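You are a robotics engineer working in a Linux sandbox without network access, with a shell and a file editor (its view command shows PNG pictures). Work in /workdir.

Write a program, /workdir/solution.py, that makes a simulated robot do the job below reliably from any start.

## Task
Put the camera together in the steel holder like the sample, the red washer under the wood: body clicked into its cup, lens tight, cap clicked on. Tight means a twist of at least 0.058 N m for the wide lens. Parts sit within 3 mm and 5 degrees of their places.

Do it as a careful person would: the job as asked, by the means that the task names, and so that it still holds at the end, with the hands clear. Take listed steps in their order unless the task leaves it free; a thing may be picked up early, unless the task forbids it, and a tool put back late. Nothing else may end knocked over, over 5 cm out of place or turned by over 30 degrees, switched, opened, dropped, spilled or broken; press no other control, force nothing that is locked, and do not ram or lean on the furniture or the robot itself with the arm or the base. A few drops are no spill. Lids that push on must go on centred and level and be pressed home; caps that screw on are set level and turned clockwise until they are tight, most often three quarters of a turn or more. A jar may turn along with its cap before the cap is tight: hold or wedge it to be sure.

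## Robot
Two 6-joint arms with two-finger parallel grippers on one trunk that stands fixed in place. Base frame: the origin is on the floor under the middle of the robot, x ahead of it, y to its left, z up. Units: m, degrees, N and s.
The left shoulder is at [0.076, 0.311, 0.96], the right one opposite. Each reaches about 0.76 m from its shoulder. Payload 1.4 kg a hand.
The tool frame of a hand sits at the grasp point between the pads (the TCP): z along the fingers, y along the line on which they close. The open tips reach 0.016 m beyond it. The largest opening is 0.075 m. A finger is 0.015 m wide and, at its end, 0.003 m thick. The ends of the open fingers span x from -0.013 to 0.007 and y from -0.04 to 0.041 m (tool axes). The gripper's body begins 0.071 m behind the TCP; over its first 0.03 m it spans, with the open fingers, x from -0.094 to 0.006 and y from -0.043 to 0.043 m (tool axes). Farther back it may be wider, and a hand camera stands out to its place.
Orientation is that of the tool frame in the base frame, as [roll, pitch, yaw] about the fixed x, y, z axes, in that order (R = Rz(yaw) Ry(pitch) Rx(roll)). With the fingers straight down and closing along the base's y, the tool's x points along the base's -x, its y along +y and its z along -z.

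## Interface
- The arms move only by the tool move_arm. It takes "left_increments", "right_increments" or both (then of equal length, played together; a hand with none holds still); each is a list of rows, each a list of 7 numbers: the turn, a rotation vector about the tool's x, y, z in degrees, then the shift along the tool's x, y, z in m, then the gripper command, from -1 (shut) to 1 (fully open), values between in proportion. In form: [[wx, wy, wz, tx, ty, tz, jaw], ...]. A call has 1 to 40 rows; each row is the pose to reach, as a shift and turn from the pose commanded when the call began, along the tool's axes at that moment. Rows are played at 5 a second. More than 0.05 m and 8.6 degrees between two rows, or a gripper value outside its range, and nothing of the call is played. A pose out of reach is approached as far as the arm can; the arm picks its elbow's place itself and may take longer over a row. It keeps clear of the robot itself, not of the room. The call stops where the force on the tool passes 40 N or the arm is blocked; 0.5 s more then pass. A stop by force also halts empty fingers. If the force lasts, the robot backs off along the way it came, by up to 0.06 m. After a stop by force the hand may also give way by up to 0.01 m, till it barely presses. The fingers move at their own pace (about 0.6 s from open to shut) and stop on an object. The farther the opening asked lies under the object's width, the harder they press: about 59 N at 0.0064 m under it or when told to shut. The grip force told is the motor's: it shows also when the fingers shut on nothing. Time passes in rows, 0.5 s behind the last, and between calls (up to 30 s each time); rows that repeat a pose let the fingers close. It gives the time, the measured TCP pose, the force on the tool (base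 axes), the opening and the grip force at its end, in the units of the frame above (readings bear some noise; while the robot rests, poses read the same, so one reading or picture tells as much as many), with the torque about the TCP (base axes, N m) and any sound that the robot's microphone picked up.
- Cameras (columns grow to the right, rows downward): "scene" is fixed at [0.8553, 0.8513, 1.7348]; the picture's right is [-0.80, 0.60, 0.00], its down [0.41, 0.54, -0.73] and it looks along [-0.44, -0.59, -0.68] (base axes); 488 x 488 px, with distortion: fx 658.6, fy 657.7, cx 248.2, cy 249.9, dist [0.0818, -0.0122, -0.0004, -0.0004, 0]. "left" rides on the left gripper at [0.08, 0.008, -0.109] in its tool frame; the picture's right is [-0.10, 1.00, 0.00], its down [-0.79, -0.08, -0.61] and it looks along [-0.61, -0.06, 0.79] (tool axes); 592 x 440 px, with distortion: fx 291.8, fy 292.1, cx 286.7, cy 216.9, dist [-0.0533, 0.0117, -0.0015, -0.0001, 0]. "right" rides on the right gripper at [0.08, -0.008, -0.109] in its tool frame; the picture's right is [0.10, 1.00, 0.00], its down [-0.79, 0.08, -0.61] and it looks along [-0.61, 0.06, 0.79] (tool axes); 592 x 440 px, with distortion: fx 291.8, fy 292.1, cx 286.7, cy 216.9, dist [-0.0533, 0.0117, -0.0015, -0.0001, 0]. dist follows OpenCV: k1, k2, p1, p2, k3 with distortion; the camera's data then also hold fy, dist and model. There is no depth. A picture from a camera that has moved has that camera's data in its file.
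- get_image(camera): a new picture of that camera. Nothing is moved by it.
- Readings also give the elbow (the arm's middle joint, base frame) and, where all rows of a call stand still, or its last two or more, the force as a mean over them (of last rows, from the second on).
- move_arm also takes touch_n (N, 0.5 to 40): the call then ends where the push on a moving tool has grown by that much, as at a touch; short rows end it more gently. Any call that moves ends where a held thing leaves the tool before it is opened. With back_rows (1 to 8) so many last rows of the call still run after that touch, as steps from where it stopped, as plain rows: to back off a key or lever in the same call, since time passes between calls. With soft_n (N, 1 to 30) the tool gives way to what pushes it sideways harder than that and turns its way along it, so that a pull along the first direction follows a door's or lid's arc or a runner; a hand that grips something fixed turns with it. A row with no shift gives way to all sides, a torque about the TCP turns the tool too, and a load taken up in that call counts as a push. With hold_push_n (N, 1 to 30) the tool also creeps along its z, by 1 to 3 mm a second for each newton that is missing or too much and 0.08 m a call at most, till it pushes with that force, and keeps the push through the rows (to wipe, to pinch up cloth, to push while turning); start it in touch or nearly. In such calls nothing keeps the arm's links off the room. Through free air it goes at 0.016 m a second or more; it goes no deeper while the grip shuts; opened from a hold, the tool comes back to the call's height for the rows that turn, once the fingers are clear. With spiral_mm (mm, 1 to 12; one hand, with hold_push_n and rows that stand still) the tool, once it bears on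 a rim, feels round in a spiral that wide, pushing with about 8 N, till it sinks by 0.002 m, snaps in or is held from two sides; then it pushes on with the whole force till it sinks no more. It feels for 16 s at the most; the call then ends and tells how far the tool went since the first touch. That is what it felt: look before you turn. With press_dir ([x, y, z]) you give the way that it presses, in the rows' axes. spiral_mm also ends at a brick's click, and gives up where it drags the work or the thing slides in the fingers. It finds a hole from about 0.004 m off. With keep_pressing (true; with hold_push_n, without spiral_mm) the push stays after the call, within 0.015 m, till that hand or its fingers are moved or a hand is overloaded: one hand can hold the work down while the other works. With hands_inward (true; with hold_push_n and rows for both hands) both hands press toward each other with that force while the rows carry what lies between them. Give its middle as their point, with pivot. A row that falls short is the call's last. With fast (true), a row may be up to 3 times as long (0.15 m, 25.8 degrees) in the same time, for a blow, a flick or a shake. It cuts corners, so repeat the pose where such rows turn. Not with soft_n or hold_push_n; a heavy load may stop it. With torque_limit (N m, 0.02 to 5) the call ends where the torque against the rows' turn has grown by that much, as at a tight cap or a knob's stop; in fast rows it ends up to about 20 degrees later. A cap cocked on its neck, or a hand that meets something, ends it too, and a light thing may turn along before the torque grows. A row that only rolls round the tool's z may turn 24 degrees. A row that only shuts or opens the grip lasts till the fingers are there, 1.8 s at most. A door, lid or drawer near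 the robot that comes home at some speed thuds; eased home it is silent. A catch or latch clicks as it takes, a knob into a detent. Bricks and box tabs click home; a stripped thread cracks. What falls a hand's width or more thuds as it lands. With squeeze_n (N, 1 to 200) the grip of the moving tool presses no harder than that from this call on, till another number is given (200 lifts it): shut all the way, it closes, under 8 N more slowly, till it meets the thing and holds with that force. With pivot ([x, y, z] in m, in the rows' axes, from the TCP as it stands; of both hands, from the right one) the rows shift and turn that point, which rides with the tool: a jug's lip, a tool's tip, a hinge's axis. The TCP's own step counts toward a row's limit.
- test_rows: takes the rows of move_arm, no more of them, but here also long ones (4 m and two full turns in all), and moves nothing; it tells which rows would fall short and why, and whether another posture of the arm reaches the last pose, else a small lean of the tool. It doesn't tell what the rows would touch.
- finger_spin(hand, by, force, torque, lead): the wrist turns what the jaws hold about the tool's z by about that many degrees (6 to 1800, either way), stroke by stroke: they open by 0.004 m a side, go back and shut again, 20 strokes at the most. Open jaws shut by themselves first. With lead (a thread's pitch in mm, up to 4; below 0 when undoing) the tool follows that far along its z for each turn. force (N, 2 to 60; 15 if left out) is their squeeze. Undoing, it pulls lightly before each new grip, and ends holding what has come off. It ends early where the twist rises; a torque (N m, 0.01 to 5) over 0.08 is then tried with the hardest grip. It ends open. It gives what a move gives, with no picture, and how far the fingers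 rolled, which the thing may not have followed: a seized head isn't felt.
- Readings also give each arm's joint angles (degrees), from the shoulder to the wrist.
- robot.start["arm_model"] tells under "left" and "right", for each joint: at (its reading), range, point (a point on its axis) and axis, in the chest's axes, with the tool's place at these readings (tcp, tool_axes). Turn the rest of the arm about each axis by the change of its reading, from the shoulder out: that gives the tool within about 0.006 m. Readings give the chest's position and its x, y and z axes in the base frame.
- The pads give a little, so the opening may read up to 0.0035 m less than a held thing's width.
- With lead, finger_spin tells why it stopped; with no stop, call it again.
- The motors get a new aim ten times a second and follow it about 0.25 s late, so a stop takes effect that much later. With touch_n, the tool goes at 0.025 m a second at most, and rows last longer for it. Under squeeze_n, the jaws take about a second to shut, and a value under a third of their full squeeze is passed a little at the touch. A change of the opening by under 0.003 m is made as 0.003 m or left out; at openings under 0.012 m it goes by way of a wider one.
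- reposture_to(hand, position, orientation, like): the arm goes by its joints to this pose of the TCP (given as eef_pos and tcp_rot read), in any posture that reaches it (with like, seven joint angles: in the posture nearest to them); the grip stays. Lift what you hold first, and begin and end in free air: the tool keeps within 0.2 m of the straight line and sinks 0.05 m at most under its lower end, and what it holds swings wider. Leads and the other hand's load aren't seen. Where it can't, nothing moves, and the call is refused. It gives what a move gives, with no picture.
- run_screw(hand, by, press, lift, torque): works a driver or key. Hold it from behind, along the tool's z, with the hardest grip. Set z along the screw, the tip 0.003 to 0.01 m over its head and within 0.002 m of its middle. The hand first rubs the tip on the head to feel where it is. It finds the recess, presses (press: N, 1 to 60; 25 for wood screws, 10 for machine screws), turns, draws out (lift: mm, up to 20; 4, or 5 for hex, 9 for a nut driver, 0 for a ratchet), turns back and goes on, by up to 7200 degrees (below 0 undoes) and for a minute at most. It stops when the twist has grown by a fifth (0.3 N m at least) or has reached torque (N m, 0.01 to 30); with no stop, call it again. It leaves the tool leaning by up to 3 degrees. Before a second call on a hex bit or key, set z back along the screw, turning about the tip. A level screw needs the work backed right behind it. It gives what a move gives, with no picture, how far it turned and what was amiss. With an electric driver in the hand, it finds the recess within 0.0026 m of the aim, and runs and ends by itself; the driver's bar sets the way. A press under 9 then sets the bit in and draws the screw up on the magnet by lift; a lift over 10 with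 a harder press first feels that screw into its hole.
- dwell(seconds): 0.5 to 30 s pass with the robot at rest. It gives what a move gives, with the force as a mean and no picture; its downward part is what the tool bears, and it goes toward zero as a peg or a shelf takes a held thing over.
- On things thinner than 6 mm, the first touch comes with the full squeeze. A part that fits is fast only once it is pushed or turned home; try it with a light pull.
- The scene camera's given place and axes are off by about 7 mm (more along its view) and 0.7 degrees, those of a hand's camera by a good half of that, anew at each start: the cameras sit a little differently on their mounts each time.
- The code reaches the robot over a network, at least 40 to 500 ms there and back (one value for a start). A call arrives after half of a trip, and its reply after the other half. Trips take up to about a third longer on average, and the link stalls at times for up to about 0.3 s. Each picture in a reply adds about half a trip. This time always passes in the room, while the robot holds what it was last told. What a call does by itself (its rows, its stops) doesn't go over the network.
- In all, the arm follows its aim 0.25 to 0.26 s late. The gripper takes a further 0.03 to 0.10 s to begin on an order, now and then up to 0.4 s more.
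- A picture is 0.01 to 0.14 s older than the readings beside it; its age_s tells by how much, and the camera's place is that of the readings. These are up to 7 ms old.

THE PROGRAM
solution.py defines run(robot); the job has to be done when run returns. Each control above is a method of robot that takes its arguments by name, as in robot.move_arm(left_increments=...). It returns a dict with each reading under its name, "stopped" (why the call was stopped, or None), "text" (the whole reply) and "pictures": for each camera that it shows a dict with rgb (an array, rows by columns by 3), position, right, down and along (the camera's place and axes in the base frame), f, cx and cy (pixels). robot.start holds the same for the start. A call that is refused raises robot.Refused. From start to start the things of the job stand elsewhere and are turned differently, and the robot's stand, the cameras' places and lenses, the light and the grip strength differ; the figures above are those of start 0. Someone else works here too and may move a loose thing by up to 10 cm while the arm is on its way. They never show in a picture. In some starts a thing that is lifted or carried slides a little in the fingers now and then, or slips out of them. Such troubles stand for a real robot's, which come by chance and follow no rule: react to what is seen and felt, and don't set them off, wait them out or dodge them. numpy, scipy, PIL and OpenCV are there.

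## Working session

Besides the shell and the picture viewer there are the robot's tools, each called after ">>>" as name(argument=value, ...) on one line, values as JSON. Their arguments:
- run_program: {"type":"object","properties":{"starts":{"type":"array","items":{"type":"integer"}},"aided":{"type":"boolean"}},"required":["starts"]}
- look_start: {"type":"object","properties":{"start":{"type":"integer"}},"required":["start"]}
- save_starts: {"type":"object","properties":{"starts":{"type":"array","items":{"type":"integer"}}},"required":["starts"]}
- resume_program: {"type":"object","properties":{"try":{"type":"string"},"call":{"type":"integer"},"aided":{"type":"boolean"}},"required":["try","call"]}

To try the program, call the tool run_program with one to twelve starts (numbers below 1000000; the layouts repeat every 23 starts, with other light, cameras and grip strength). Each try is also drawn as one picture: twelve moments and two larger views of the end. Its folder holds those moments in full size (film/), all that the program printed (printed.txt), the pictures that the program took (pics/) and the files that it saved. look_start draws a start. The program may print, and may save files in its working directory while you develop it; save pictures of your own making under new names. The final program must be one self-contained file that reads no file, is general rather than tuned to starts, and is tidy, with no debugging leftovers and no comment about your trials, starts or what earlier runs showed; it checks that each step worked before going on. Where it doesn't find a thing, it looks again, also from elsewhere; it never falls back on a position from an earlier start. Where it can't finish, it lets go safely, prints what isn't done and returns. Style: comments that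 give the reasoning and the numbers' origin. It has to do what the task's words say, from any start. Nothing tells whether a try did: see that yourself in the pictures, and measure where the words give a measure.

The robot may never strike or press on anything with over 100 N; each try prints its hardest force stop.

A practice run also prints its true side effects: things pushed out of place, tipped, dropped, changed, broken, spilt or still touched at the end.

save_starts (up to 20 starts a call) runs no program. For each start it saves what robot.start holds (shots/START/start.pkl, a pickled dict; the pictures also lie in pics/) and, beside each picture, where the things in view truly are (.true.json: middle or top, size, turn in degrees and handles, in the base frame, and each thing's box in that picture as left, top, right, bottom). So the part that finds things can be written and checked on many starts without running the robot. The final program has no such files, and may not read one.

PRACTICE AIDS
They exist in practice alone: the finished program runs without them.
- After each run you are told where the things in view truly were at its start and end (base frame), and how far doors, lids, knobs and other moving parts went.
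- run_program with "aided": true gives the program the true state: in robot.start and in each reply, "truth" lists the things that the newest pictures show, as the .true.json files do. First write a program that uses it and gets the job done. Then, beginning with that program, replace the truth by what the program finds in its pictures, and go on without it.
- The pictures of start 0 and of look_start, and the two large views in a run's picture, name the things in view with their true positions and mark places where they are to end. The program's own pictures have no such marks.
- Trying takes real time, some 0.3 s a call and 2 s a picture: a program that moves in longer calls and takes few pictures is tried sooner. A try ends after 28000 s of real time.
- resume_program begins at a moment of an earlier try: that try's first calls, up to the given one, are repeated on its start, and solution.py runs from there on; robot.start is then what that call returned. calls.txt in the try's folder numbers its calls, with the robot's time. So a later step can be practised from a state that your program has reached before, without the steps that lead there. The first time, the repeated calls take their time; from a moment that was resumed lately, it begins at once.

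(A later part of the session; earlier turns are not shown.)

```bash
cd /workdir; cat src/f_plan.py
```

```text
# ---------------------------------------------------------------- where the hand can be

def hand_balls():
    """The hand as balls in tool axes (mm): x, y, z, radius, and the share of the opening by which y grows."""
    balls = []
    for z, thickness, far in [(15.3, 3, -4.5), (10, 3.3, -10), (2.5, 5, -16.5), (-8, 7, -25), (-19, 10, -35),
                              (-30, 14.5, -45), (-42, 19.5, -59), (-53, 26, -78), (-61, 26, -95)]:
        for x in np.linspace(5.8, far, int((6 - far) / 14) + 2):
            balls += [(x, side * y, z, 0, side / 2) for side in (-1, 1) for y in (0, thickness)]
    fingers = len(balls)
    # The gripper's body with its corners, its motor, the wrist, and the camera on its stalk.
    balls += [(x, y, -86, 16, 0) for x in (-79, -56, -33, -10) for y in (-30, -10, 10, 30)]
    balls += [(x, y, -71, 0, 0) for x in (-94, 6) for y in (-45, -15, 15, 45)]
    balls += [(-44, 0, -125, 32, 0), (-44, 0, -166, 42, 0), (20, 0, -127, 12, 0), (50, 0, -118, 12, 0)]
    balls += [(80, y, -109, 20.5, 0) for y in (-8, 8)]
    balls = np.array(balls, float)
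    return balls[:, :3] * MM, balls[:, 3] * MM, balls[:, 4], fingers


HAND_POINTS, HAND_RADII, HAND_SPREAD, FINGER_BALLS = hand_balls()
# Desk things that I don't model stand beyond the board's far edge and ends: the hand keeps 45 mm over the table there.
BEYOND_BOARD = [Solid("table", -8, 37, hx=150, hy=600, at=(290, 0)), Solid("table", -8, 80, hx=100, hy=600, at=(350, 0)),
                Solid("table", -8, 37, hx=300, hy=100, at=(150, 490)), Solid("table", -8, 37, hx=300, hy=100, at=(150, -490))]


def hand_points(tools, openings):
    local = HAND_POINTS + np.multiply.outer(np.broadcast_to(openings, len(tools)), np.outer(HAND_SPREAD, [0, 1, 0]))
    return local @ tools[:, :3, :3].transpose(0, 2, 1) + tools[:, None, :3, 3]


def gaps(scene, points, radii, most=20 * MM):
    """Gap from each ball (points[pose, ball]) to the nearest solid, up to most."""
    flat, radii = points.reshape(-1, 3), np.broadcast_to(radii, points.shape[:2]).ravel()
    out = np.full(len(flat), most)
    for _, solid, frame in scene:
        corners = carry(frame, solid.corners)
        near = np.flatnonzero(flat[:, 2] - radii < corners[:, 2].max() + most)
        reach = (radii[near] + most)[:, None]
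        near = near[((flat[near] > corners.min(0) - reach) & (flat[near] < corners.max(0) + reach)).all(1)]
        out[near] = np.minimum(out[near], solid.distance(carry(inverse(frame), flat[near])) - radii[near])
    return out.reshape(points.shape[:2])


def obstacles(world, without=()):
    board = world.pose("board")
    table = Solid("table", -50, -8, hx=900, hy=900)
    return world.scene(without) + [("table", solid, board @ solid.frame) for solid in BEYOND_BOARD + [table]]


def arm_boxes(world, side):
    """Rough boxes round a hand with its wrist, its camera and its forearm, for the other hand to keep clear of."""
    boxes = [Solid("dark", -230, 16, hx=52, hy=60, at=(-44, 0)), Solid("dark", -135, -85, hx=50, hy=28, at=(50, 0))]
    arm = world.arms[side]
    forearm = pose(chain(arm.base, arm.joints)[1][2], about_z(arm.joints[0]) @ about_y(arm.joints[1:3].sum()))
    return ([(side, solid, world.pose(side) @ solid.frame) for solid in boxes]
            + [(side, Solid("dark", -40, 285, hx=65, hy=40), forearm @ pose([-FOREARM[2] / 2, 0, 0]))])


def hand_gaps(scene, tools, openings, most=20 * MM):
    """The least gap round the hand at each pose. Fingertips may come close to what a part lies on."""
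    points = hand_points(tools, openings)
    floor = [entry for entry in scene if entry[1].paint in ("white", "table")]
    bonus = np.where(np.arange(len(HAND_RADII)) < FINGER_BALLS, 5 * MM, 0)
    return np.minimum(gaps([entry for entry in scene if entry[1].paint not in ("white", "table")], points, HAND_RADII, most),
                      gaps(floor, points, HAND_RADII - bonus, most)).min(1)


def way_back(tools):
    """The direction in which open fingers leave a part: up and a little back, within the pads' planes."""
    closing = tools[..., :3, 1]
    return unit(UP - closing * closing[..., 2:] - 0.4 * tools[..., :3, 2])


# ---------------------------------------------------------------- grips
# The middle of the pad's end (tool axes). Whatever the lean, the finger's lowest corner is about 7 mm under it.
PAD_END = np.array([0.5, 0, 10]) * MM
PAD_MIDDLE = np.array([-2, 0, 7]) * MM
ROUND = pose(np.zeros(3), spins(2, np.arange(0, 360, 7.5)))
HALF_TURN = pose(np.zeros(3), spins(2, [0, 180]))
SYMMETRY = {name: HALF_TURN if name in ("body", "wood") else ROUND for name in SEATS}


def list_grips(name):
    """The ways to hold a part: the tool's pose on it, the width between the pads and a cost for a poorer hold."""
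    grips = []

    def add(point, axes, width, cost, pad=PAD_END):
        grips.append((pose(np.array(point) * MM - axes @ pad, axes), width * MM, cost))

    if name == "body":
        # Round the barrel, or round the plug to get it away from a neighbour; the thread is too thin to hold it by.
        # Either way the pads keep 2.5 mm from the flange.
        pad = np.array([(x, 0, z) for z in range(-14, 17, 2) for x in np.linspace(7, z * 0.85 - 18.5, 16)]) * MM
        for height, width, cost in [(46, 22, 0), (54, 22, 0.1), (12, 19.8, 1), (8, 19.8, 1.3)]:
            for towards, lean in itertools.product(range(-180, 0, 10), [*range(55, 145, 5), *range(-140, -50, 10)]):
                points = (pad - PAD_MIDDLE + [0, width / 2 * MM, 0]) @ leaning(towards, lean).T + height * MM * UP
                if SHAPES[name][1].distance(points).min() > 2.5 * MM:
                    add((0, 0, height), leaning(towards, lean), width, cost, PAD_MIDDLE)
    elif name == "wood":
        # Across its width anywhere along it, or across its thickness well beside the hole.
        for angle in range(0, 360, 10):
            for along in (-40, -20, 0, 20, 40):
                add((0, along, 20), leaning(-90, angle), 50, (along / 50) ** 2, PAD_MIDDLE)
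            for along, flip in itertools.product((-38, 38), (-90, 90)):
                add((0, along, 17.5), spins(2, angle) @ spins(0, flip), 35, 0.5, PAD_MIDDLE)
    else:
        # Rings are best taken with the fingertips 3 mm past them, which a ring lying flat doesn't allow.
        heights = {"cup": [(27, 0), (32, 0.3), (12, 1.5)], "washer": [(4, 0), (7.3, 1)], "plate": [(4.5, 0), (7.3, 1)],
                   "lens": [(9, 0)], "cap": [(9, 0)]}[name]
        for (height, cost), lean in itertools.product(heights, range(-180, 180, 5) if name == "cup" else range(-30, 65, 5)):
            add((0, 0, height), leaning(0, lean), 2 * SHAPES[name][0].r / MM, cost)
    tools, widths, costs = map(np.array, zip(*grips))
    own = [(name, solid, solid.frame) for solid in SHAPES[name]]
    free = gaps(own, hand_points(tools, widths)[:, FINGER_BALLS:], HAND_RADII[FINGER_BALLS:]).min(1) > 12 * MM
    return SimpleNamespace(tools=tools[free], widths=widths[free], costs=costs[free])


GRIPS = {name: list_grips(name) for name in SEATS}
# How much wider than the part the fingers stand when they come and when they leave.
COMING, LEAVING = 14 * MM, 7 * MM
# The narrow places on a part's way down, as the height of its origin and the play it has there (mm): the uprights'
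# tops, the pocket's rim, the cup's mouth, the thread's end, the barrel's shoulder, the pins' tips, the lens's top.
GATES = {"cup": [(53, 0.85), (24.3, 0.6)], "body": [(53, 6), (47.5, 1), (29.7, 0.85)], "washer": [(104, 3.5), (87.5, 0.7)],
         "wood": [(104, 4), (87.5, 1.2), (74, 1.4)], "plate": [(104, 0.8)], "lens": [(104, 0.7)], "cap": [(113, 0.8)]}
TOPS = {name: gates[0][0] for name, gates in GATES.items()}
# How far above its seat a part is let go (mm). Fingers can't follow the plate down to the wood.
RELEASES = {"cup": 5, "body": 0, "washer": 9, "wood": 1, "plate": 6, "lens": 3, "cap": 4}


def some(grips, chosen):
    return SimpleNamespace(tools=grips.tools[chosen], widths=grips.widths[chosen], costs=grips.costs[chosen])


def grip_costs(world, side, name, where, grips, rise, spare, scene=None):
    """For some grips, the cost of having the hand on a part that lies at where, with the tool's pose for each.
    The arm must also reach the pose raised by rise and the pose drawn back. Without a scene only reach counts."""
    tools = where @ SYMMETRY[name][:, None] @ grips.tools
    widths = np.broadcast_to(grips.widths, tools.shape[:2])
    # The fingers point no higher than level, the hand is over the table top, and the camera is ahead of
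    # the robot's own bench, which ends at x = 0.17.
    lowest = (tools[..., 2, :3] @ HAND_POINTS[FINGER_BALLS:].T - HAND_RADII[FINGER_BALLS:]).min(-1) + tools[..., 2, 3]
    fine = (tools[..., 2, 2] < 0.15) & (lowest > TABLE_HEIGHT) & (tools[..., 0, :3] @ HAND_POINTS[-1] + tools[..., 0, 3] > 0.22)
    back = way_back(tools)
    room = leeway(world.postures(side, np.stack([shifted(tools[fine], by) for by in (0, 0.04 * back[fine], rise * UP)]))).min(0)
    cost = np.full(fine.shape, np.inf)
    cost[fine] = np.where(room > 2, (8 / np.maximum(room, 2)) ** 2, np.inf)
    fine = np.isfinite(cost)
    if scene is not None and fine.any():
        tried = [(tools[fine], widths[fine])] + [(shifted(tools[fine], far * back[fine]), widths[fine] + spare)
                                                 for far in (0, 0.012, 0.025, 0.04)]
        gap = np.min([hand_gaps(scene, *each) for each in tried], 0)
        cost[fine] += np.where(gap > 1 * MM, (4 * MM / np.maximum(gap, 1 * MM)) ** 2, np.inf)
        # The camera should have the part in view as the hand comes in.
        eyes = (tools[fine] @ world.state[side + " camera"])[:, :3, 3] + 0.015 * back[fine]
        cost[fine] += 3 * (gaps(scene, np.linspace(eyes, tools[fine][:, :3, 3], 11, axis=1)[:, 1:8], 0).min(1) < 0)
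    # What has gone wrong from one direction is tried from another, at least 20 degrees away.
    cost += 2 * np.any([(np.linalg.norm(tools[..., :3, 3] - mishap[:3, 3], axis=-1) < 0.07)
                        & ((tools[..., :3, :3] * mishap[:3, :3]).sum((-1, -2)) > 1 + 2 * np.cos(20 * DEG))
                        for mishap in world.mishaps], axis=0)
    best, columns = cost.argmin(0), np.arange(len(grips.widths))
    return cost[best, columns], tools[best, columns]


def free_places(world, name, scene):
    """Poses on the board where a part could be put down, at least 15 mm from all else and from the board's edge."""
    board, hull = world.pose("board"), HULLS[name]
    rests = resting_poses(name)
    spots = [(x, y, 0) for x in np.arange(-0.09, 0.1, 0.03) for y in np.arange(-0.26, 0.27, 0.04)]
    places = np.array([shifted(where, spot) for where, _ in rests for spot in spots])
    costs = np.repeat([cost for _, cost in rests], len(spots))
    points = hull @ places[:, :3, :3].transpose(0, 2, 1) + places[:, None, :3, 3]
    others = [entry for entry in scene if entry[1].paint not in ("white", "table")]
    gap = gaps(others, carry(board, points), 0, 40 * MM).min(1)
    free = (np.abs(points[..., :2]) < [0.115, 0.29]).all((1, 2)) & (gap > 15 * MM)
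    return board @ places[free], costs[free] + (15 * MM / gap[free]) ** 2


def plan_move(world, name, held_by=None, width=0, reluctance=0):
    """How to take a part, unless a hand holds it already, and where to bring it: into the holder if one grip
    serves at both ends, else to a place on the board from where a second grip, of either hand, does.
    reluctance is added to the cost of going straight to the holder. None if there is no way."""
    scene, here = obstacles(world, [name]), world.pose(name)
    goal = shifted(world.pose("holder") @ seat(name), RELEASES[name] * MM * UP)
    rise = (TOPS[name] + 8 - SEATS[name] - RELEASES[name]) * MM
    if held_by:
        grips = SimpleNamespace(tools=inverse(world.state[name])[None], widths=np.array([width]), costs=np.zeros(1))
        takes = {held_by: (np.zeros(1), world.pose(held_by)[None])}
    else:
        grips = GRIPS[name]
        takes = {side: grip_costs(world, side, name, here, grips, 0.025, COMING, scene) for side in SIDES}

    def move(side, chosen, costs, tools, final):
        costs = costs + takes[side][0][chosen] + grips.costs[chosen]
        k = chosen[costs.argmin()]
        return SimpleNamespace(cost=costs.min(), side=side, grip=grips.tools[k], width=grips.widths[k], final=final,
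                               take=takes[side][1][k], put=tools[costs.argmin()])

    def fitting(side, among):
        # Reach and room count double in the holder, where the fine work is done. The straighter the elbow,
        # the more the hand's height scatters: by 1 mm at 60 degrees of bend, by 2 to 3 mm at 35.
        costs, tools = grip_costs(world, side, name, goal, among, rise, LEAVING, scene)
        return 2 * costs + (35 / (world.postures(side, tools)[:, 2] - STRAIGHT_ELBOW + 3)) ** 2, tools

    def cheapest(costs):
        return np.argsort(costs)[:min(40, np.isfinite(costs).sum())]

    best = min((move(side, np.arange(len(grips.costs)), *fitting(side, grips), True) for side in takes), key=lambda m: m.cost)
    best.cost += reluctance
    # Putting down and taking up again is a risk of its own.
    detour = 15 if held_by else 6
    if best.cost < detour + 2.5:
        return best
    first, second = {side: cheapest(takes[side][0] + grips.costs) for side in takes}, {}
    for side in SIDES:
        costs = fitting(side, GRIPS[name])[0] + GRIPS[name].costs
        second[side] = some(GRIPS[name], cheapest(costs)), costs[cheapest(costs)]

    def by_way_of(place, cost, among):
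        onward = [(grip_costs(world, side, name, place, later, 0.025, COMING, among)[0] + costs).min()
                  for side, (later, costs) in second.items() if len(costs)]
        # A part in the hand has to be put down somewhere, even if no way on is known from there.
        cost += detour + min(onward + [100 if held_by else np.inf]) + 3 * np.linalg.norm(place[:2, 3] - here[:2, 3])
        moves = []
        for side, chosen in first.items():
            if len(chosen) and np.isfinite(cost):
                costs, tools = grip_costs(world, side, name, place, some(grips, chosen), 0.025, LEAVING, among)
                moves.append(move(side, chosen, cost + costs, tools, False))
        return min(moves, key=lambda m: m.cost, default=SimpleNamespace(cost=np.inf))

    places, costs = free_places(world, name, scene)
    bounds = np.array([by_way_of(place, cost, None).cost for place, cost in zip(places, costs)])
    for tried, i in enumerate(np.argsort(bounds)[:300]):
        if bounds[i] >= best.cost or (tried > 40 and not best.final):
            break
        best = min(best, by_way_of(places[i], costs[i], scene), key=lambda m: m.cost)
    return best if np.isfinite(best.cost) else None


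def view_pose(world, side, target, distance, slope, aside=0, others=()):
    """A reachable, free pose from which the camera sees target beside the fingers, about slope degrees from
    straight above and aside degrees round from the arm's own direction. None if there is none."""
    mount = world.state[side + " camera"]
    ray = mount[:3, :3] @ unit([0, -0.33, 1])
    towards, lean, stretch = (a.ravel() for a in np.meshgrid(np.arange(-70, 71, 10), np.arange(-10, 61, 5), [1, 1.15, 1.3, 1.5]))
    axes = leaning(heading(target - world.arms[side].base) + towards, lean)
    tools = pose(target - axes @ mount[:3, 3] - (axes @ ray) * (stretch * distance)[:, None], axes)
    room, gap = leeway(world.postures(side, tools)), hand_gaps(obstacles(world), tools, OPEN, 30 * MM)
    gap = np.minimum(gap, hand_gaps(others, tools, OPEN, 50 * MM) - 20 * MM)
    cost = (((lean + 19 - slope) / 15) ** 2 + ((towards - aside) / 25) ** 2 + 6 * (stretch - 1)
            + (8 / np.maximum(room, 1)) ** 2 + (15 * MM / np.maximum(gap, 1 * MM)) ** 2)
    cost[(room < 3) | (gap < 12 * MM) | ((tools @ mount)[:, 0, 3] < 0.2)] = np.inf
    return tools[cost.argmin()] if np.isfinite(cost.min()) else None


def plan_strokes(world, name):
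    """The holder is too far away for a hand to point straight down on it, so the lens is turned by swinging the
    leaning hand round it. Gives the side and the tool's poses in the holder for the widest clockwise swing."""
    holder, scene = world.pose("holder"), obstacles(world, [name, "lens", "plate"])
    best = SimpleNamespace(worth=-np.inf)
    for side, lean in itertools.product(SIDES, range(20, 75, 5)):
        axes = leaning(np.arange(120, -121, -5), lean)
        tools = pose(carry(seat("lens"), [0, 0, 9 * MM]) - axes @ PAD_END, axes)
        fine = leeway(world.postures(side, holder @ tools)) > 5
        if fine.any():
            fine[fine] = hand_gaps(scene, holder @ tools[fine], 0.04) > 4 * MM
            run = max(np.split(np.arange(len(fine)), np.flatnonzero(~fine)), key=len)[1:]
            # Beyond 90 degrees a wider swing only brings the wrist nearer to its limits.
            run = run[max(len(run) - 19, 0) // 2:][:19]
            worth = len(run) - 0.1 * lean
            if len(run) > 3 and worth > best.worth:
                best = SimpleNamespace(worth=worth, side=side, tools=tools[run])
    if np.isinf(best.worth):
        raise Stuck(f"neither hand can work on the {name} where the holder stands")
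    return best
```

```bash
cd /workdir; cat src/g_hand.py src/z_main.py; sed -n 1,200p src/h_job.py
```

```text
# ---------------------------------------------------------------- moving a hand among the things

class Hand:
    """An arm that moves by true poses, looks with its camera and knows what it holds."""

    # Metres a row (five rows a second): through free air, near things, and where parts meet.
    BRISK, SLOW, CREEP = 30 * MM, 10 * MM, 3 * MM
    # Scatter of a small correction, by joint (degrees).
    SCATTER = np.array([0.1, 0.12, 0.12, 0.15, 0.18, 0.12])

    def __init__(self, world, side):
        self.world, self.side, self.arm = world, side, world.arms[side]
        self.rest = np.array([35.0 * SIDES[side], 5, 98, 77, 0, 0])
        self.held, self.held_width, self.parked = None, 0, False

    def pose(self):
        return self.world.pose(self.side)

    def move(self, way, pace, free=True, **options):
        """Follows postures. When the base joint reverses, its motor has to cross the play first."""
        way = np.array(way, float).reshape(-1, 6)
        swing = way[-1, 0] - self.arm.joints[0]
        if abs(swing) > 0.04:
            way[:, 0] += self.world.state[self.side][13] * (np.sign(swing) * self.arm.PLAY - self.arm.lag)
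        self.parked = False
        stopped = self.arm.follow(way, pace, **options)
        if stopped:
            raise Lost(stopped)
        if free:
            self.arm.learn_band()

    def line(self, goal, pace, **options):
        start = self.pose()
        twist = twist_between(start, goal)
        tools = np.array([twisted(start, share * twist) for share in np.linspace(0, 1, 9)[1:]])
        self.move(self.world.postures(self.side, tools), pace, **options)

    def shift(self, by, pace, **options):
        self.line(shifted(self.pose(), by), pace, **options)

    def travel(self, goal):
        """Goes to a posture on the lowest arc that keeps 15 mm from everything, less only near its two ends.
        Lifting by the shoulder alone is always in reach, and a part that slips out doesn't fall far. Where every
        arc is too close, as under the wood's overhang, the hand also leaves or comes 5 cm along its fingers."""
        world, arm, share = self.world, self.arm, np.linspace(0, 1, 50)
        other = next(side for side in SIDES if side != self.side)
        scene, best = obstacles(world, [self.held]) + arm_boxes(world, other), None

        def drawn_back(joints):
            tool = chain(arm.base, joints)[0]
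            way = solve_joints(arm.base, shifted(tool, -np.outer(np.linspace(0, 0.05, 8), tool[:3, 2])))
            return [joints[None]] + [way] * bool(leeway(way[-1]) > 0)

        for out, back, lift in itertools.product(drawn_back(arm.joints), drawn_back(goal), (0, 2, 4, 6, 9, 12, 16, 21, 27)):
            across = np.clip((share - 0.1) / 0.8, 0, 1) if lift else share
            way = out[-1] + np.outer(across, back[-1] - out[-1])
            way[:, 1] -= lift * np.sin(np.clip(np.minimum(share, 1 - share) / 0.25, 0, 1) * np.pi / 2)
            way = np.vstack([out[:-1], way, back[-2::-1]])
            tools = np.array([world.tool(self.side, joints) for joints in way])
            # Empty fingers change their opening on the way.
            gap = np.min([hand_gaps(scene, tools, width) for width in {arm.width, arm.width if self.held else arm.opening}], 0)
            if self.held:
                hull = carry(world.state[self.held], HULLS[self.held])
                gap = np.minimum(gap, gaps(scene, hull @ tools[:, :3, :3].transpose(0, 2, 1) + tools[:, None, :3, 3], 0).min(1))
            from_ends = [gap[end] + 0.25 * np.linalg.norm(tools[:, :3, 3] - tools[end, :3, 3], axis=1) for end in (0, -1)]
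            lack = (np.minimum(np.minimum(*from_ends), 15 * MM) - gap).max()
            if best is None or lack < best[0] - 0.5 * MM:
                best = lack, way
                trace("candidate", len(out), len(back), lift, lack / MM, gap[0] / MM, gap[-1] / MM, gap.min() / MM)
            if lack < 1 * MM:
                break
        trace("travel")
        self.move(best[1][1:], self.BRISK)

    def go(self, tool):
        self.travel(self.world.postures(self.side, tool))

    def park(self):
        if not self.parked:
            self.travel(self.rest)
            self.parked = True

    def arc(self, point):
        """How a point that rides with the tool moves for one degree of the shoulder."""
        return about_point(joint_rates(self.arm.base, self.arm.joints), point - self.arm.read[:3, 3])[:3, 1]

    def dip(self, point, depth):
        """Lowers a point by the shoulder alone: one joint's scatter lies along its arc and so can't spoil the aim."""
        self.move(self.arm.joints - np.eye(6)[1] * depth / self.arc(point)[2], self.CREEP, free=False)

    def rub(self, depth, radius):
        """Spirals out to a radius and back, led down by depth: a part that rests on a rim sinks where it fits."""
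        angles = np.linspace(0, 4 * np.pi, 33)
        radii = radius * np.minimum(np.minimum(angles, angles[::-1]) / np.pi, 1)
        way = self.world.postures(self.side, shifted(self.pose(), np.c_[radii * np.cos(angles), radii * np.sin(angles), -depth + 0 * angles]))
        way[:, 0] += np.sign(np.gradient(way[:, 0])) * self.arm.PLAY - self.arm.lag
        self.move(way, self.CREEP / 2, free=False)

    def settle(self, goal, point, tolerance, tries=6, along=UP):
        """Corrects the pose until a point that rides with the tool is within tolerance of where goal puts it.
        The distance along the way it is to go next, and angles (1 degree as 0.25 mm), count less, and not at all
        within the arm's own scatter. Every joint that stirs adds scatter, so few are used."""
        weights = np.diag(np.r_[1, 1, 0.25, np.full(3, 0.25 * MM / DEG)])
        weights[:2, 2] = -along[:2] / along[2]
        allowed = 0.25 * MM * np.array([0, 0, 1.3, 0.7, 0.7, 0.7])
        for _ in range(tries):
            lever = point - goal[:3, 3]
            error = weights @ about_point(twist_between(self.pose(), goal)[:, None], lever)[:, 0]
            if np.linalg.norm(np.maximum(np.abs(error) - allowed, 0)) < tolerance:
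                return
            rates = weights @ about_point(joint_rates(self.arm.base, self.arm.joints), lever)
            scatter = (self.SCATTER * np.linalg.norm(rates, axis=0)) ** 2
            choices = []
            for used in list(itertools.product((0, 1), repeat=6))[1:]:
                step = np.linalg.solve((rates * used).T @ (rates * used) + (0.1 * MM) ** 2 * np.eye(6), (rates * used).T @ error)
                choices.append((np.sum((error - rates @ step) ** 2) + 0.3 * scatter @ used, step))
            self.move(self.arm.joints + min(choices, key=lambda c: c[0])[1], self.CREEP)

    def fingers(self, opening, **options):
        self.arm.set_fingers(min(opening, OPEN), **options)

    def holds(self):
        """Whether the fingers still press on the part they took."""
        return self.held is not None and abs(self.arm.width - self.held_width) < 4 * MM and self.arm.squeeze > 2

    def backed(self, tool):
        """A pose drawn back by 40 mm, or by more until shut fingers would be 8 mm from everything."""
        tools = shifted(tool, np.outer([0.04, 0.055, 0.07, 0.085, 0.1], way_back(tool)))
        in_reach = leeway(self.world.postures(self.side, tools)) > -3
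        return tools[np.argmax(np.where(in_reach, hand_gaps(obstacles(self.world), tools, 0, 8 * MM), -np.inf))]

    def draw_back(self):
        self.line(self.backed(self.pose()), self.SLOW, free=False)
        self.resync()

    def resync(self):
        if self.arm.adrift:
            self.arm.jump(self.arm.joints + self.arm.band.mean(0))

    def look(self):
        """A picture, with the camera's pose corrected by the things whose places are well known."""
        world = self.world
        picture = world.picture(self.side)
        if not self.held and self.arm.width > 0.036:
            world.fit(picture, [self.side], 0.45)
        take_bearings(world, picture)
        world.hide_grippers(picture)
        return picture


def run(robot):
    job = Job(robot)
    try:
        job.survey()
        for name in SEATS:
            job.install(name)
    except (Stuck, Lost) as trouble:
        print(f"Giving up: {trouble}. Not done:", ", ".join(name for name in SEATS if name not in job.done))
    job.withdraw()


# ---------------------------------------------------------------- the job

# Squeeze (N) on each part, and its weight (N), which the soft arm has to be led against.
SQUEEZES = {"cup": 25, "body": 50, "washer": 18, "wood": 50, "plate": 20, "lens": 20, "cap": 12}
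WEIGHTS = {"cup": 0.2, "body": 0.4, "washer": 0, "wood": 1.0, "plate": 0.2, "lens": 0.15, "cap": 0}
# How far over its seat (mm) a part rests until it is clicked or screwed down.
PROUD = {"body": 1.5, "lens": 2.8, "cap": 1}
# Places on the board (m) to look at. The first four cover the board and the table just before it.
VIEWS = [(-0.08, 0.22), (-0.07, 0.02), (-0.07, -0.02), (-0.08, -0.2), (-0.12, 0.33), (0.06, 0.3), (-0.14, 0.1), (0.07, 0.1),
         (-0.14, -0.1), (-0.12, -0.32), (0.07, -0.07), (0.04, -0.33)]
# How a held part may have slid between the pads since the last picture (mm, degrees): as a rule, and at worst.
SEATED = spread_of([0.3, 0.3, 0.4], [0.1, 0.1, 1])
CREPT, SLID = spread_of([0.7, 0.05, 0.7], [0.2, 1.5, 0.2]), spread_of([6, 0.3, 6], [2, 15, 2])


class Job:
    def __init__(self, robot):
        self.world = World(robot, {side: Arm(robot, side) for side in SIDES})
        self.hands = {side: Hand(self.world, side) for side in SIDES}
        self.hand, self.done = self.hands["left"], []
        # How far the lens has been turned on its thread (degrees).
        self.turned = 0
        # Whether the part wouldn't go in as it is held now. Its roll between the pads shows in no picture.
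        self.bad_grip = False

    def use(self, side):
        """The hand that works next; the other one waits out at its side. A watching hand came last and leaves first."""
        self.other().park()
        self.hand = self.hands[side]
        self.other().park()
        return self.hand

    def other(self):
        return next(hand for hand in self.hands.values() if hand is not self.hand)

    def loose(self):
        return [name for name in SEATS if name not in self.world.built() and name != self.hand.held]

    def told(self, words):
        """How often the robot has reported something since work on the present part began."""
        return sum(words in line for arm in self.world.arms.values() for line in arm.reports)

    def has_snapped(self, name):
        return name in ("body", "cap") and self.told("snap") > 0

    # ------------------------------------------------------------ looking

    def survey(self):
        world = self.world
        for hand in self.hands.values():
            hand.arm.jump(hand.rest)
            hand.parked = not hand.arm.adrift
        if not any(find_board(world, world.picture(camera)) for camera in ("scene", "scene", "left", "right")):
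            raise Stuck("the kit board is nowhere to be seen")
        for x, y in VIEWS[:4]:
            self.view(carry(world.pose("board"), [x, y, 0]), 0.28, 30)
        for name in SEATS:
            self.comb(name, 0.26, 30)

    def view(self, target, distance, slope, aside=0, least=1.15):
        """Looks at a place, by the hand on that half of the board if it can, and updates all loose parts in sight."""
        across = carry(inverse(self.world.pose("board")), target)[1]
        for side in sorted(SIDES, key=lambda side: -SIDES[side] * across):
            tool = view_pose(self.world, side, target, distance, slope, aside)
            if tool is not None:
                hand = self.use(side)
                hand.arm.opening = OPEN
                hand.go(tool)
                review(self.world, hand.look(), self.loose(), least)
                return

    def comb(self, name, *manner):
        """Looks at one place after the other until a part is found, always nearest to where it seems to be."""
        world, seen = self.world, []
        places = [carry(world.pose("board"), [x, y, 0]) for x, y in VIEWS]
        while places and name not in world.state:
            lead = world.leads.get(name, places[0])
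            places.sort(key=lambda place: np.linalg.norm(place - lead))
            is_new = name in world.leads and all(np.linalg.norm(lead - place) > 30 * MM for place in seen)
            seen.append(lead if is_new else places.pop(0))
            self.view(seen[-1], *manner)

    def locate(self, name):
        """Combs the board, then again from other angles and with less asked of the match, and looks on the stack."""
        for manner in [(0.26, 30), (0.2, 40, 30, 1.0), (0.3, 20, -30, 1.0)]:
            self.comb(name, *manner)
        if name not in self.world.state:
            self.view(carry(self.world.pose("holder"), seat(name)[:3, 3]), 0.2, 45)
            self.inspect(name)
        if name not in self.world.state:
            raise Stuck(f"the {name} is nowhere to be seen")

    def sight_held(self):
        """Measures how the part sits in the fingers, with the other hand's camera too if that is watching.
        A slide that one camera can't see the other can, so each gets to have the first word on it."""
        world, name = self.world, self.hand.held
        if not self.hand.holds():
            raise Lost(f"the {name} has slipped out")
        pictures = [hand.look() for hand in (self.hand, self.other()) if not hand.parked]
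        # Between the uprights the cup is too much in their shade for the other hand, but they guide it anyway.
        guided = name == "cup" and self.over_holder(name) and self.height_of(name) < TOPS[name] - 8
        pictures = pictures[:1] if guided else pictures
        state, cov, accounts = world.state, world.cov, []
        for slide, order, handicap in [(CREPT, 1, 0), (SLID, 1, 0.1), (SLID, -1, 0.1)][:len(pictures) + 1]:
            world.state, world.cov = state, cov.copy()
            world.doubt(name, slide)
            for height in (0, TOPS[name] - self.height_of(name)) * bool(guided):
                world.confine(name, "holder", height * MM * UP, 0, GATES[name][0][1] * MM)
            worth, best = -handicap * len(pictures), 0
            for picture in pictures[::order]:
                fit = judged(world, picture, name, 4)
                worth += fit.worth
                if fit.score > 0.3:
                    world.adopt(fit)
                    best = max(best, fit.score)
            accounts.append(SimpleNamespace(worth=worth, score=best, state=world.state, cov=world.cov))
        best = max(accounts, key=lambda account: account.worth)
        world.adopt(best)
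        trace("held", name, *accounts)
        if not best.score:
            raise Lost(f"the {name} can't be made out between the fingers")
        if name == "cup":
            orient_cup(world, pictures[0])

    def watch(self):
        """The hand that holds a part sees it from one side only, so the other hand comes to look from across:
        at flat parts from higher up, for edge-on they show too little. Each time that the robot has to keep
        the arms from meeting, it stays 4 cm farther off."""
        world, other = self.world, self.other()
        target = carry(world.pose("holder"), 85 * MM * UP)
        sight = heading(target - world.pose(self.hand.side + " camera")[:3, 3])
        aside = wrapped(sight + 90 - heading(target - other.arm.base), 180)
        slope = 72 if self.hand.held in ("cup", "body") else 58
        for distance in (0.22, 0.26, 0.3)[min(self.told("meet the other arm"), 2):]:
            tool = view_pose(world, other.side, target, distance, slope, aside, arm_boxes(world, self.hand.side))
            trace("watch", sight, distance, None if tool is None else heading(tool[:3, 2]))
            if tool is not None:
                other.arm.opening = OPEN
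                with contextlib.suppress(Lost):
                    other.go(tool)
                    return
                other.resync()

    def inspect(self, name, fast=False):
        """After letting go over the holder: is the part down on its seat, perched above it, or gone?
        One that has been heard or felt to come fast is on its seat, and the picture only tells where exactly."""
        world, bearer = self.world, BEARERS[name]
        world.forget(name)
        picture = self.hand.look()
        home, proud = inverse(seat(bearer)) @ seat(name), PROUD.get(name, 0) * MM
        if fast:
            world.put(name, bearer, home, SEATED + spread_of([0, 0, 0.6], 0), local=True)
            world.fit(picture, [name])
            trace("inspect", name, "fast")
            return
        starts = [(shifted(home, above * UP), spread_of([0.7, 0.7, 1], [1, 1, 3]), 0.1) for above in {0, proud}]
        starts += [(shifted(home, proud * UP + above * MM * UP), spread_of([3, 3, 4], [8, 8, 6]), 0)
                   for above in np.arange(4, TOPS[name] - SEATS[name] + 5, 6)]
        best = best_of(world, picture, name, bearer, starts, whole=False)
        if best.worth < 0.6:
            trace("inspect", name, best)
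            world.leads[name], world.fallen = world.pose("holder")[:3, 3], name
            return
        off = twist_between(home, best.where)
        if np.linalg.norm(off[:3] - np.clip(off[2], 0, proud) * UP) < 2.2 * MM and np.linalg.norm(off[3:5]) < 4 * DEG:
            # A seated part is upright, and the body fills its cup.
            off[3:5], off[:2] = 0, off[:2] * (name != "body")
            world.put(name, bearer, twisted(home, off), SEATED, local=True)
            if proud:
                world.doubt(name, spread_of([0, 0, 2], 0))
                world.fit(picture, [name])
        else:
            world.put(name, "board", world.pose(bearer) @ best.where, spread_of(1.5, 3))
        trace("inspect", name, best, off)

    # ------------------------------------------------------------ taking and putting

    def grip_on(self, name, move):
        """The planned grip on the part as it is now known to lie, turned as little as its symmetry allows."""
        turns = pose(np.zeros(3), spins(2, np.arange(0, 360, 1 if SYMMETRY[name] is ROUND else 180)))
        tools = self.world.pose(name) @ turns @ move.grip
        return tools[np.argmax((tools[:, :3, :3] * move.take[:3, :3]).sum((1, 2)))]

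    def take(self, name, move):
        """Comes in on the part in three steps with a look at each, and stops short if it no longer lies as planned."""
        world, hand = self.world, self.use(move.side)
        hand.arm.opening = min(move.width + COMING, OPEN)
        hand.go(hand.backed(move.take))
        for back in (0.018, 0, None):
            picture = hand.look()
            if back:
                review(world, picture, [other for other in self.loose() if other != name])
            worth = refresh(world, picture, name)
            trace("take", name, worth)
            if worth < 0.75:
                world.lose(name)
                raise Lost(f"the {name} isn't where it was")
            grip = self.grip_on(name, move)
```

```bash
cd /workdir; sed -n 200,504p src/h_job.py
```

```text
            grip = self.grip_on(name, move)
            off = twist_between(move.take, grip)
            if np.linalg.norm(off[:3]) > 7 * MM or np.linalg.norm(off[3:]) > 7 * DEG:
                raise Lost(f"the {name} lies otherwise than was thought")
            if back is not None:
                hand.line(shifted(grip, back * way_back(grip)), 0.6 * hand.SLOW)
        if np.linalg.norm(twist_between(hand.pose(), grip)[:3]) > 12 * MM:
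            raise Lost(f"something keeps the hand from the {name}")
        hand.settle(grip, carry(grip, PAD_END), 1.2 * MM, 3)
        lay = inverse(hand.pose()) @ grip @ inverse(move.grip)
        hand.fingers(0, squeeze_n=SQUEEZES[name])
        # The pads give, so the width reads up to 3.5 mm short.
        if not -4 * MM < hand.arm.width - move.width < 1.5 * MM:
            raise Lost(f"the fingers didn't close on the {name}")
        # The pads centre the part and square it up; along them it stays as it lay.
        planned, centre = inverse(move.grip), carry(move.grip, PAD_END)
        held = shifted(planned, (carry(lay, centre) - carry(planned, centre)) * [1, 0, 1])
        world.put(name, hand.side, held, spread_of([1.5, 0.3, 1.5], [0.7, 2.5, 0.7]), local=True)
        hand.held, hand.held_width, hand.arm.load = name, hand.arm.width, WEIGHTS[name]
        self.bad_grip = False
        hand.shift(0.025 * UP, 0.6 * hand.SLOW, free=False)
        self.sight_held()

    def let_go(self):
        hand = self.hand
        hand.fingers(hand.arm.width + LEAVING + 1 * MM)
        hand.held, hand.arm.load = None, 0
        hand.draw_back()

    def still_fits(self, name, move):
        """Raises if the part has slid so far in the fingers, or the holder on the board, that the move has to be
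        planned anew. A small slide is enough where the hand has little room at the move's end."""
        world, held = self.world, self.world.state[name]
        end = move.put @ inverse(move.grip)
        if move.final and np.linalg.norm((end - world.pose("holder"))[:2, 3]) > 12 * MM:
            raise Lost("the holder has been moved")
        room = hand_gaps(obstacles(world, [name]), (end @ inverse(held))[None], self.hand.arm.width)[0]
        if (np.linalg.norm(carry(held @ move.grip, PAD_END) - PAD_END) > 5 * MM or angle_between(held[:3, 2], move.grip[2, :3]) > 6
                or room < -0.5 * MM):
            raise Lost(f"the {name} has slid in the fingers")

    def put_down(self, name, move):
        world, hand = self.world, self.hand
        rest = move.put @ inverse(move.grip)
        self.other().park()
        hand.go(shifted(move.put, 0.025 * UP))
        self.sight_held()
        self.still_fits(name, move)
        hand.line(shifted(rest, 5 * MM * UP) @ inverse(world.state[name]), 0.6 * hand.SLOW)
        self.sight_held()
        hand.line(shifted(rest, -1 * MM * UP) @ inverse(world.state[name]), hand.CREEP, free=False)
        self.let_go()
        world.put(name, "board", rest, spread_of([3, 3, 0.5], [1, 1, 5]))
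        review(world, hand.look(), [name])

    def over_seat(self, name, height):
        """The tool's pose that puts the held part upright on its bearer's axis, its origin at height (mm)."""
        world, bearer = self.world, BEARERS[name]
        holder = world.pose("holder")
        part, stack = inverse(holder) @ world.pose(name), inverse(holder) @ world.pose(bearer)
        yaw = heading((turn(np.cross(part[:3, 2], UP)) @ part[:3, :3])[:, 0])
        if SYMMETRY[name] is HALF_TURN:
            yaw -= wrapped(yaw - heading(seat(name)[:3, 0]), 180)
        centre = stack[:3, 3] + stack[:3, 2] * (height * MM - stack[2, 3])
        return holder @ pose(centre, about_z(yaw)) @ inverse(world.state[name])

    def height_of(self, name):
        return (inverse(self.world.pose("holder")) @ self.world.pose(name))[2, 3] / MM

    def over_holder(self, name):
        return np.linalg.norm((self.world.pose(name) - self.world.pose("holder"))[:2, 3]) < 30 * MM

    def line_up(self, name, move, gate, aside, tolerance):
        """Looks and corrects in turn until the part is 4 mm over a gate, on the shoulder's arc through it."""
        world, hand = self.world, self.hand
        for looks in range(5):
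            arc = hand.arc(world.pose(name)[:3, 3])
            goal, before = shifted(self.over_seat(name, gate), aside + 4 * MM * arc / arc[2]), hand.arm.joints
            if np.linalg.norm(twist_between(hand.pose(), goal)[:3]) > 6 * MM:
                hand.line(goal, hand.CREEP, free=False)
            hand.settle(goal, carry(goal, world.state[name][:3, 3]), tolerance, along=arc)
            if before is hand.arm.joints:
                break
            self.sight_held()
            self.still_fits(name, move)

    def pass_gate(self, name, move, gate, play):
        """Lowers the part just past a narrow place. If it catches there, the soft arm merely rests on it, and rubs
        round by as much as the pictures may err (2 mm). Failing that it is lifted and tried a little to each side."""
        world, hand = self.world, self.hand

        def is_through():
            self.sight_held()
            self.still_fits(name, move)
            trace("gate", name, gate, self.height_of(name))
            return self.height_of(name) < gate - 2

        for aside in np.array([(0, 0), (0, 0), (1, 0), (-1, 0), (0, 1), (0, -1)]) * 1.5 * MM:
            self.line_up(name, move, gate, np.r_[aside, 0], np.clip(0.6 * play, 0.6, 1.5) * MM)
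            hand.dip(world.pose(name)[:3, 3], (self.height_of(name) - gate + 4.5) * MM)
            if is_through():
                return
            hand.rub((self.height_of(name) - gate + 4.5) * MM, 2 * MM)
            self.loosen_stack()
            if is_through():
                return
            hand.dip(world.pose(name)[:3, 3], (self.height_of(name) - gate - 4) * MM)
            self.sight_held()
        self.bad_grip = True
        raise Lost(f"the {name} won't go in")

    def put_in(self, name, move):
        hand, bottom = self.hand, SEATS[name] + RELEASES[name]
        self.loosen_stack()
        self.other().park()
        hand.go(shifted(move.put, (TOPS[name] + 8 - bottom) * MM * UP))
        self.watch()
        self.sight_held()
        self.still_fits(name, move)
        self.turned = 0
        for gate, play in GATES[name]:
            self.pass_gate(name, move, gate, play)
        self.other().park()
        if name == "body":
            self.click_body()
        elif self.height_of(name) > bottom + 1:
            hand.line(self.over_seat(name, bottom), hand.CREEP, free=False)
        self.let_go()
        self.loosen_stack()
        self.inspect(name, self.has_snapped(name))

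    def loosen_stack(self):
        """The holder stands loose on the board, and each part has some play in it: a touch may have moved them.
        Left alone, the cup stands upright within 0.6 mm of the pocket's middle."""
        world = self.world
        world.doubt("holder", spread_of([0.7, 0.7, 0], [0, 0, 0.4]))
        for name in world.built():
            world.put(name, BEARERS[name], seat(name) if name == "cup" else world.state[name], SEATED, local=True)

    # ------------------------------------------------------------ making parts fast

    def click_body(self):
        """The body is pressed while still in the grip, which guides it; its catch takes some 15 N."""
        self.hand.shift((SEATS["body"] - self.height_of("body")) * MM * UP, self.hand.CREEP, free=False)
        for force in (18, 21, 24, 27, 30):
            if not self.has_snapped("body"):
                self.hand.arm.press(force)
                trace("press", force)

    def press_top(self, name, forces):
        """Presses on the middle of a part's top with the shut fingertips, harder each time, until it snaps."""
        world, tip = self.world, np.array([6, 0, 15.5]) * MM
        plan = plan_strokes(world, name)
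        hand, axes = self.use(plan.side), (world.pose("holder") @ plan.tools[len(plan.tools) // 2])[:3, :3]

        def above(height):
            return pose(carry(world.pose(name), [0, 0, HULLS[name][:, 2].max() + height]) - axes @ tip, axes)

        hand.go(above(25 * MM))
        hand.fingers(0, squeeze_n=20)
        hand.look()
        hand.line(above(4 * MM), 0.6 * hand.SLOW)
        hand.look()
        hand.settle(above(4 * MM), carry(above(4 * MM), tip), 0.8 * MM)
        hand.line(above(0), hand.CREEP, free=False)
        for force in forces:
            if not self.has_snapped(name):
                hand.arm.press(force)
                trace("press", force)
        hand.draw_back()
        self.loosen_stack()
        hand.fingers(OPEN)
        self.inspect(name, self.has_snapped(name))

    def tighten_lens(self):
        """Turns the lens clockwise stroke by stroke until it is felt to be tight. Its thread (1 mm a turn) takes
        1080 degrees, and 24 more bring the 0.058 N m asked for. The pads slip at 0.12 to 0.2 N m, which spares it."""
        world, plan = self.world, plan_strokes(self.world, "lens")
        hand, gap = self.use(plan.side), 2 * SHAPES["lens"][0].r + 10 * MM

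        def arc():
            tools = shifted(world.pose("holder") @ plan.tools, world.pose("lens")[:3, 3] - carry(world.pose("holder"), seat("lens")[:3, 3]))
            # The last strokes are of 45 degrees, or slipping pads would walk off the lens.
            return tools[:10] if self.turned > 1020 else tools

        hand.arm.opening, twists, felt = gap, [0.02], []
        hand.go(shifted(arc()[0], 0.03 * way_back(arc()[0])))
        hand.look()
        hand.line(shifted(arc()[0], 3 * MM * UP), 0.6 * hand.SLOW)
        while True:
            self.loosen_stack()
            hand.look()
            tools = arc()
            hand.settle(tools[0], carry(tools[0], PAD_END), 0.8 * MM, 3)
            hand.fingers(0, squeeze_n=SQUEEZES["lens"])
            if not -4 * MM < hand.arm.width - 2 * SHAPES["lens"][0].r < 1.5 * MM:
                raise Lost("the fingers didn't close on the lens")
            # One call for the whole stroke: the growth of the torque is counted from each call's start.
            start = hand.pose()
            stopped = hand.arm.follow(world.postures(hand.side, tools[1:]), 0.029, torque_limit=0.12 if any(felt[-1:]) else 0.08)
            swing = -twist_between(start, hand.pose())[5] / DEG
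            self.turned += swing
            world.state["lens"] = shifted(world.state["lens"], -swing / 360 * MM * UP * (self.turned < 1100))
            # The motors' friction can hide the rise from the robot's stop. It then shows at the stroke's end,
            # against the free strokes' readings, which scatter by 0.04 N m.
            felt.append(bool(stopped) or hand.arm.twist > np.median(twists[:8]) + 0.07)
            twists.append(hand.arm.twist)
            hand.fingers(gap)
            trace("stroke", self.turned, stopped, twists[-1], felt[-1])
            if stopped and "torque" not in stopped and "left the tool" not in stopped:
                raise Lost(stopped)
            # Friction can also feign a rise, so it has to be felt twice, and before the thread's end four times.
            if (sum(felt[-3:]) >= 2 and self.turned > 1150) or sum(felt[-5:]) >= 4:
                break
            if self.turned > 2400:
                raise Stuck("the lens turns without getting tight")
            reached = np.argmax((tools[:, :3, :3] * hand.pose()[:3, :3]).sum((1, 2)))
            hand.move(world.postures(hand.side, tools[reached::-1]), hand.BRISK)
        hand.draw_back()
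        self.loosen_stack()
        self.inspect("lens", fast=self.turned > 1100)
        if self.turned > 1100 or ("lens" in world.built() and self.height_of("lens") < SEATS["lens"] + 0.3 * PROUD["lens"]):
            self.done.append("lens")

    # ------------------------------------------------------------ one part after the other

    def advance(self, name):
        """The next step for a part, from whatever state it is in."""
        world, hand = self.world, self.hand
        if name in world.built():
            if name == "lens":
                self.tighten_lens()
            elif name in PROUD and not self.has_snapped(name):
                self.press_top(name, (10, 14, 18, 22, 26) if name == "cap" else (18, 22, 26, 30))
            else:
                self.done.append(name)
        elif name not in world.state:
            self.locate(name)
        else:
            move = plan_move(world, name, hand.held and hand.side, hand.held_width, 200 * bool(hand.held and self.bad_grip))
            trace("plan", name, move)
            if move is None:
                raise Stuck(f"there is no way to take the {name} from where it lies")
            if not hand.held:
                self.take(name, move)
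                self.still_fits(name, move)
            (self.put_in if move.final else self.put_down)(name, move)

    def recover(self, name, again):
        """Gets the hand clear after a mishap. What it no longer holds has to be looked for again."""
        world, hand = self.world, self.hand
        self.other().park()
        hand.fingers(hand.arm.opening)
        if hand.holds() and not self.has_snapped(name):
            depth = (TOPS[name] - self.height_of(name)) * self.over_holder(name)
            # A thin ring that has tipped on the body would jam if pulled; let go, it can only slide on down.
            if depth < 2 or not (again or name in POSTS):
                hand.shift(max(depth + 8, 0) * MM * UP, hand.CREEP, free=False)
                hand.resync()
                return
        dropped = hand.held
        hand.fingers(max(hand.arm.opening, max(hand.arm.width, hand.held_width if dropped else 0) + LEAVING))
        hand.held, hand.arm.load = None, 0
        if dropped:
            world.lose(name)
            world.fallen = name
        hand.draw_back()
        if name in world.built() or (dropped and np.linalg.norm(world.leads[name] - world.pose("holder")[:3, 3]) < 60 * MM):
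            self.loosen_stack()
            self.inspect(name, self.has_snapped(name) or (name == "lens" and self.turned > 1100))

    def install(self, name):
        self.world.mishaps, self.world.fallen = [], None
        for arm in self.world.arms.values():
            arm.reports = []
        troubles = 0
        for _ in range(24):
            try:
                if troubles:
                    self.recover(name, troubles > 1)
                    troubles = 0
                self.advance(name)
            except Lost as trouble:
                print(f"{name}: {trouble}")
                self.world.mishaps.append(self.hand.pose())
                troubles += 1
            if name in self.done:
                return
        raise Stuck(f"the {name} couldn't be fitted")

    def withdraw(self):
        """Leaves nothing in the fingers and both hands at rest, however far the job has got."""
        world, hand, name = self.world, self.hand, self.hand.held
        with contextlib.suppress(Lost):
            if name:
                self.recover(name, False)
            move = hand.held and plan_move(world, name, hand.side, hand.held_width, np.inf)
            if move:
                self.put_down(name, move)
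        with contextlib.suppress(Lost):
            if hand.held:
                self.let_go()
        for each in (hand, self.other()):
            with contextlib.suppress(Lost):
                each.park()
```

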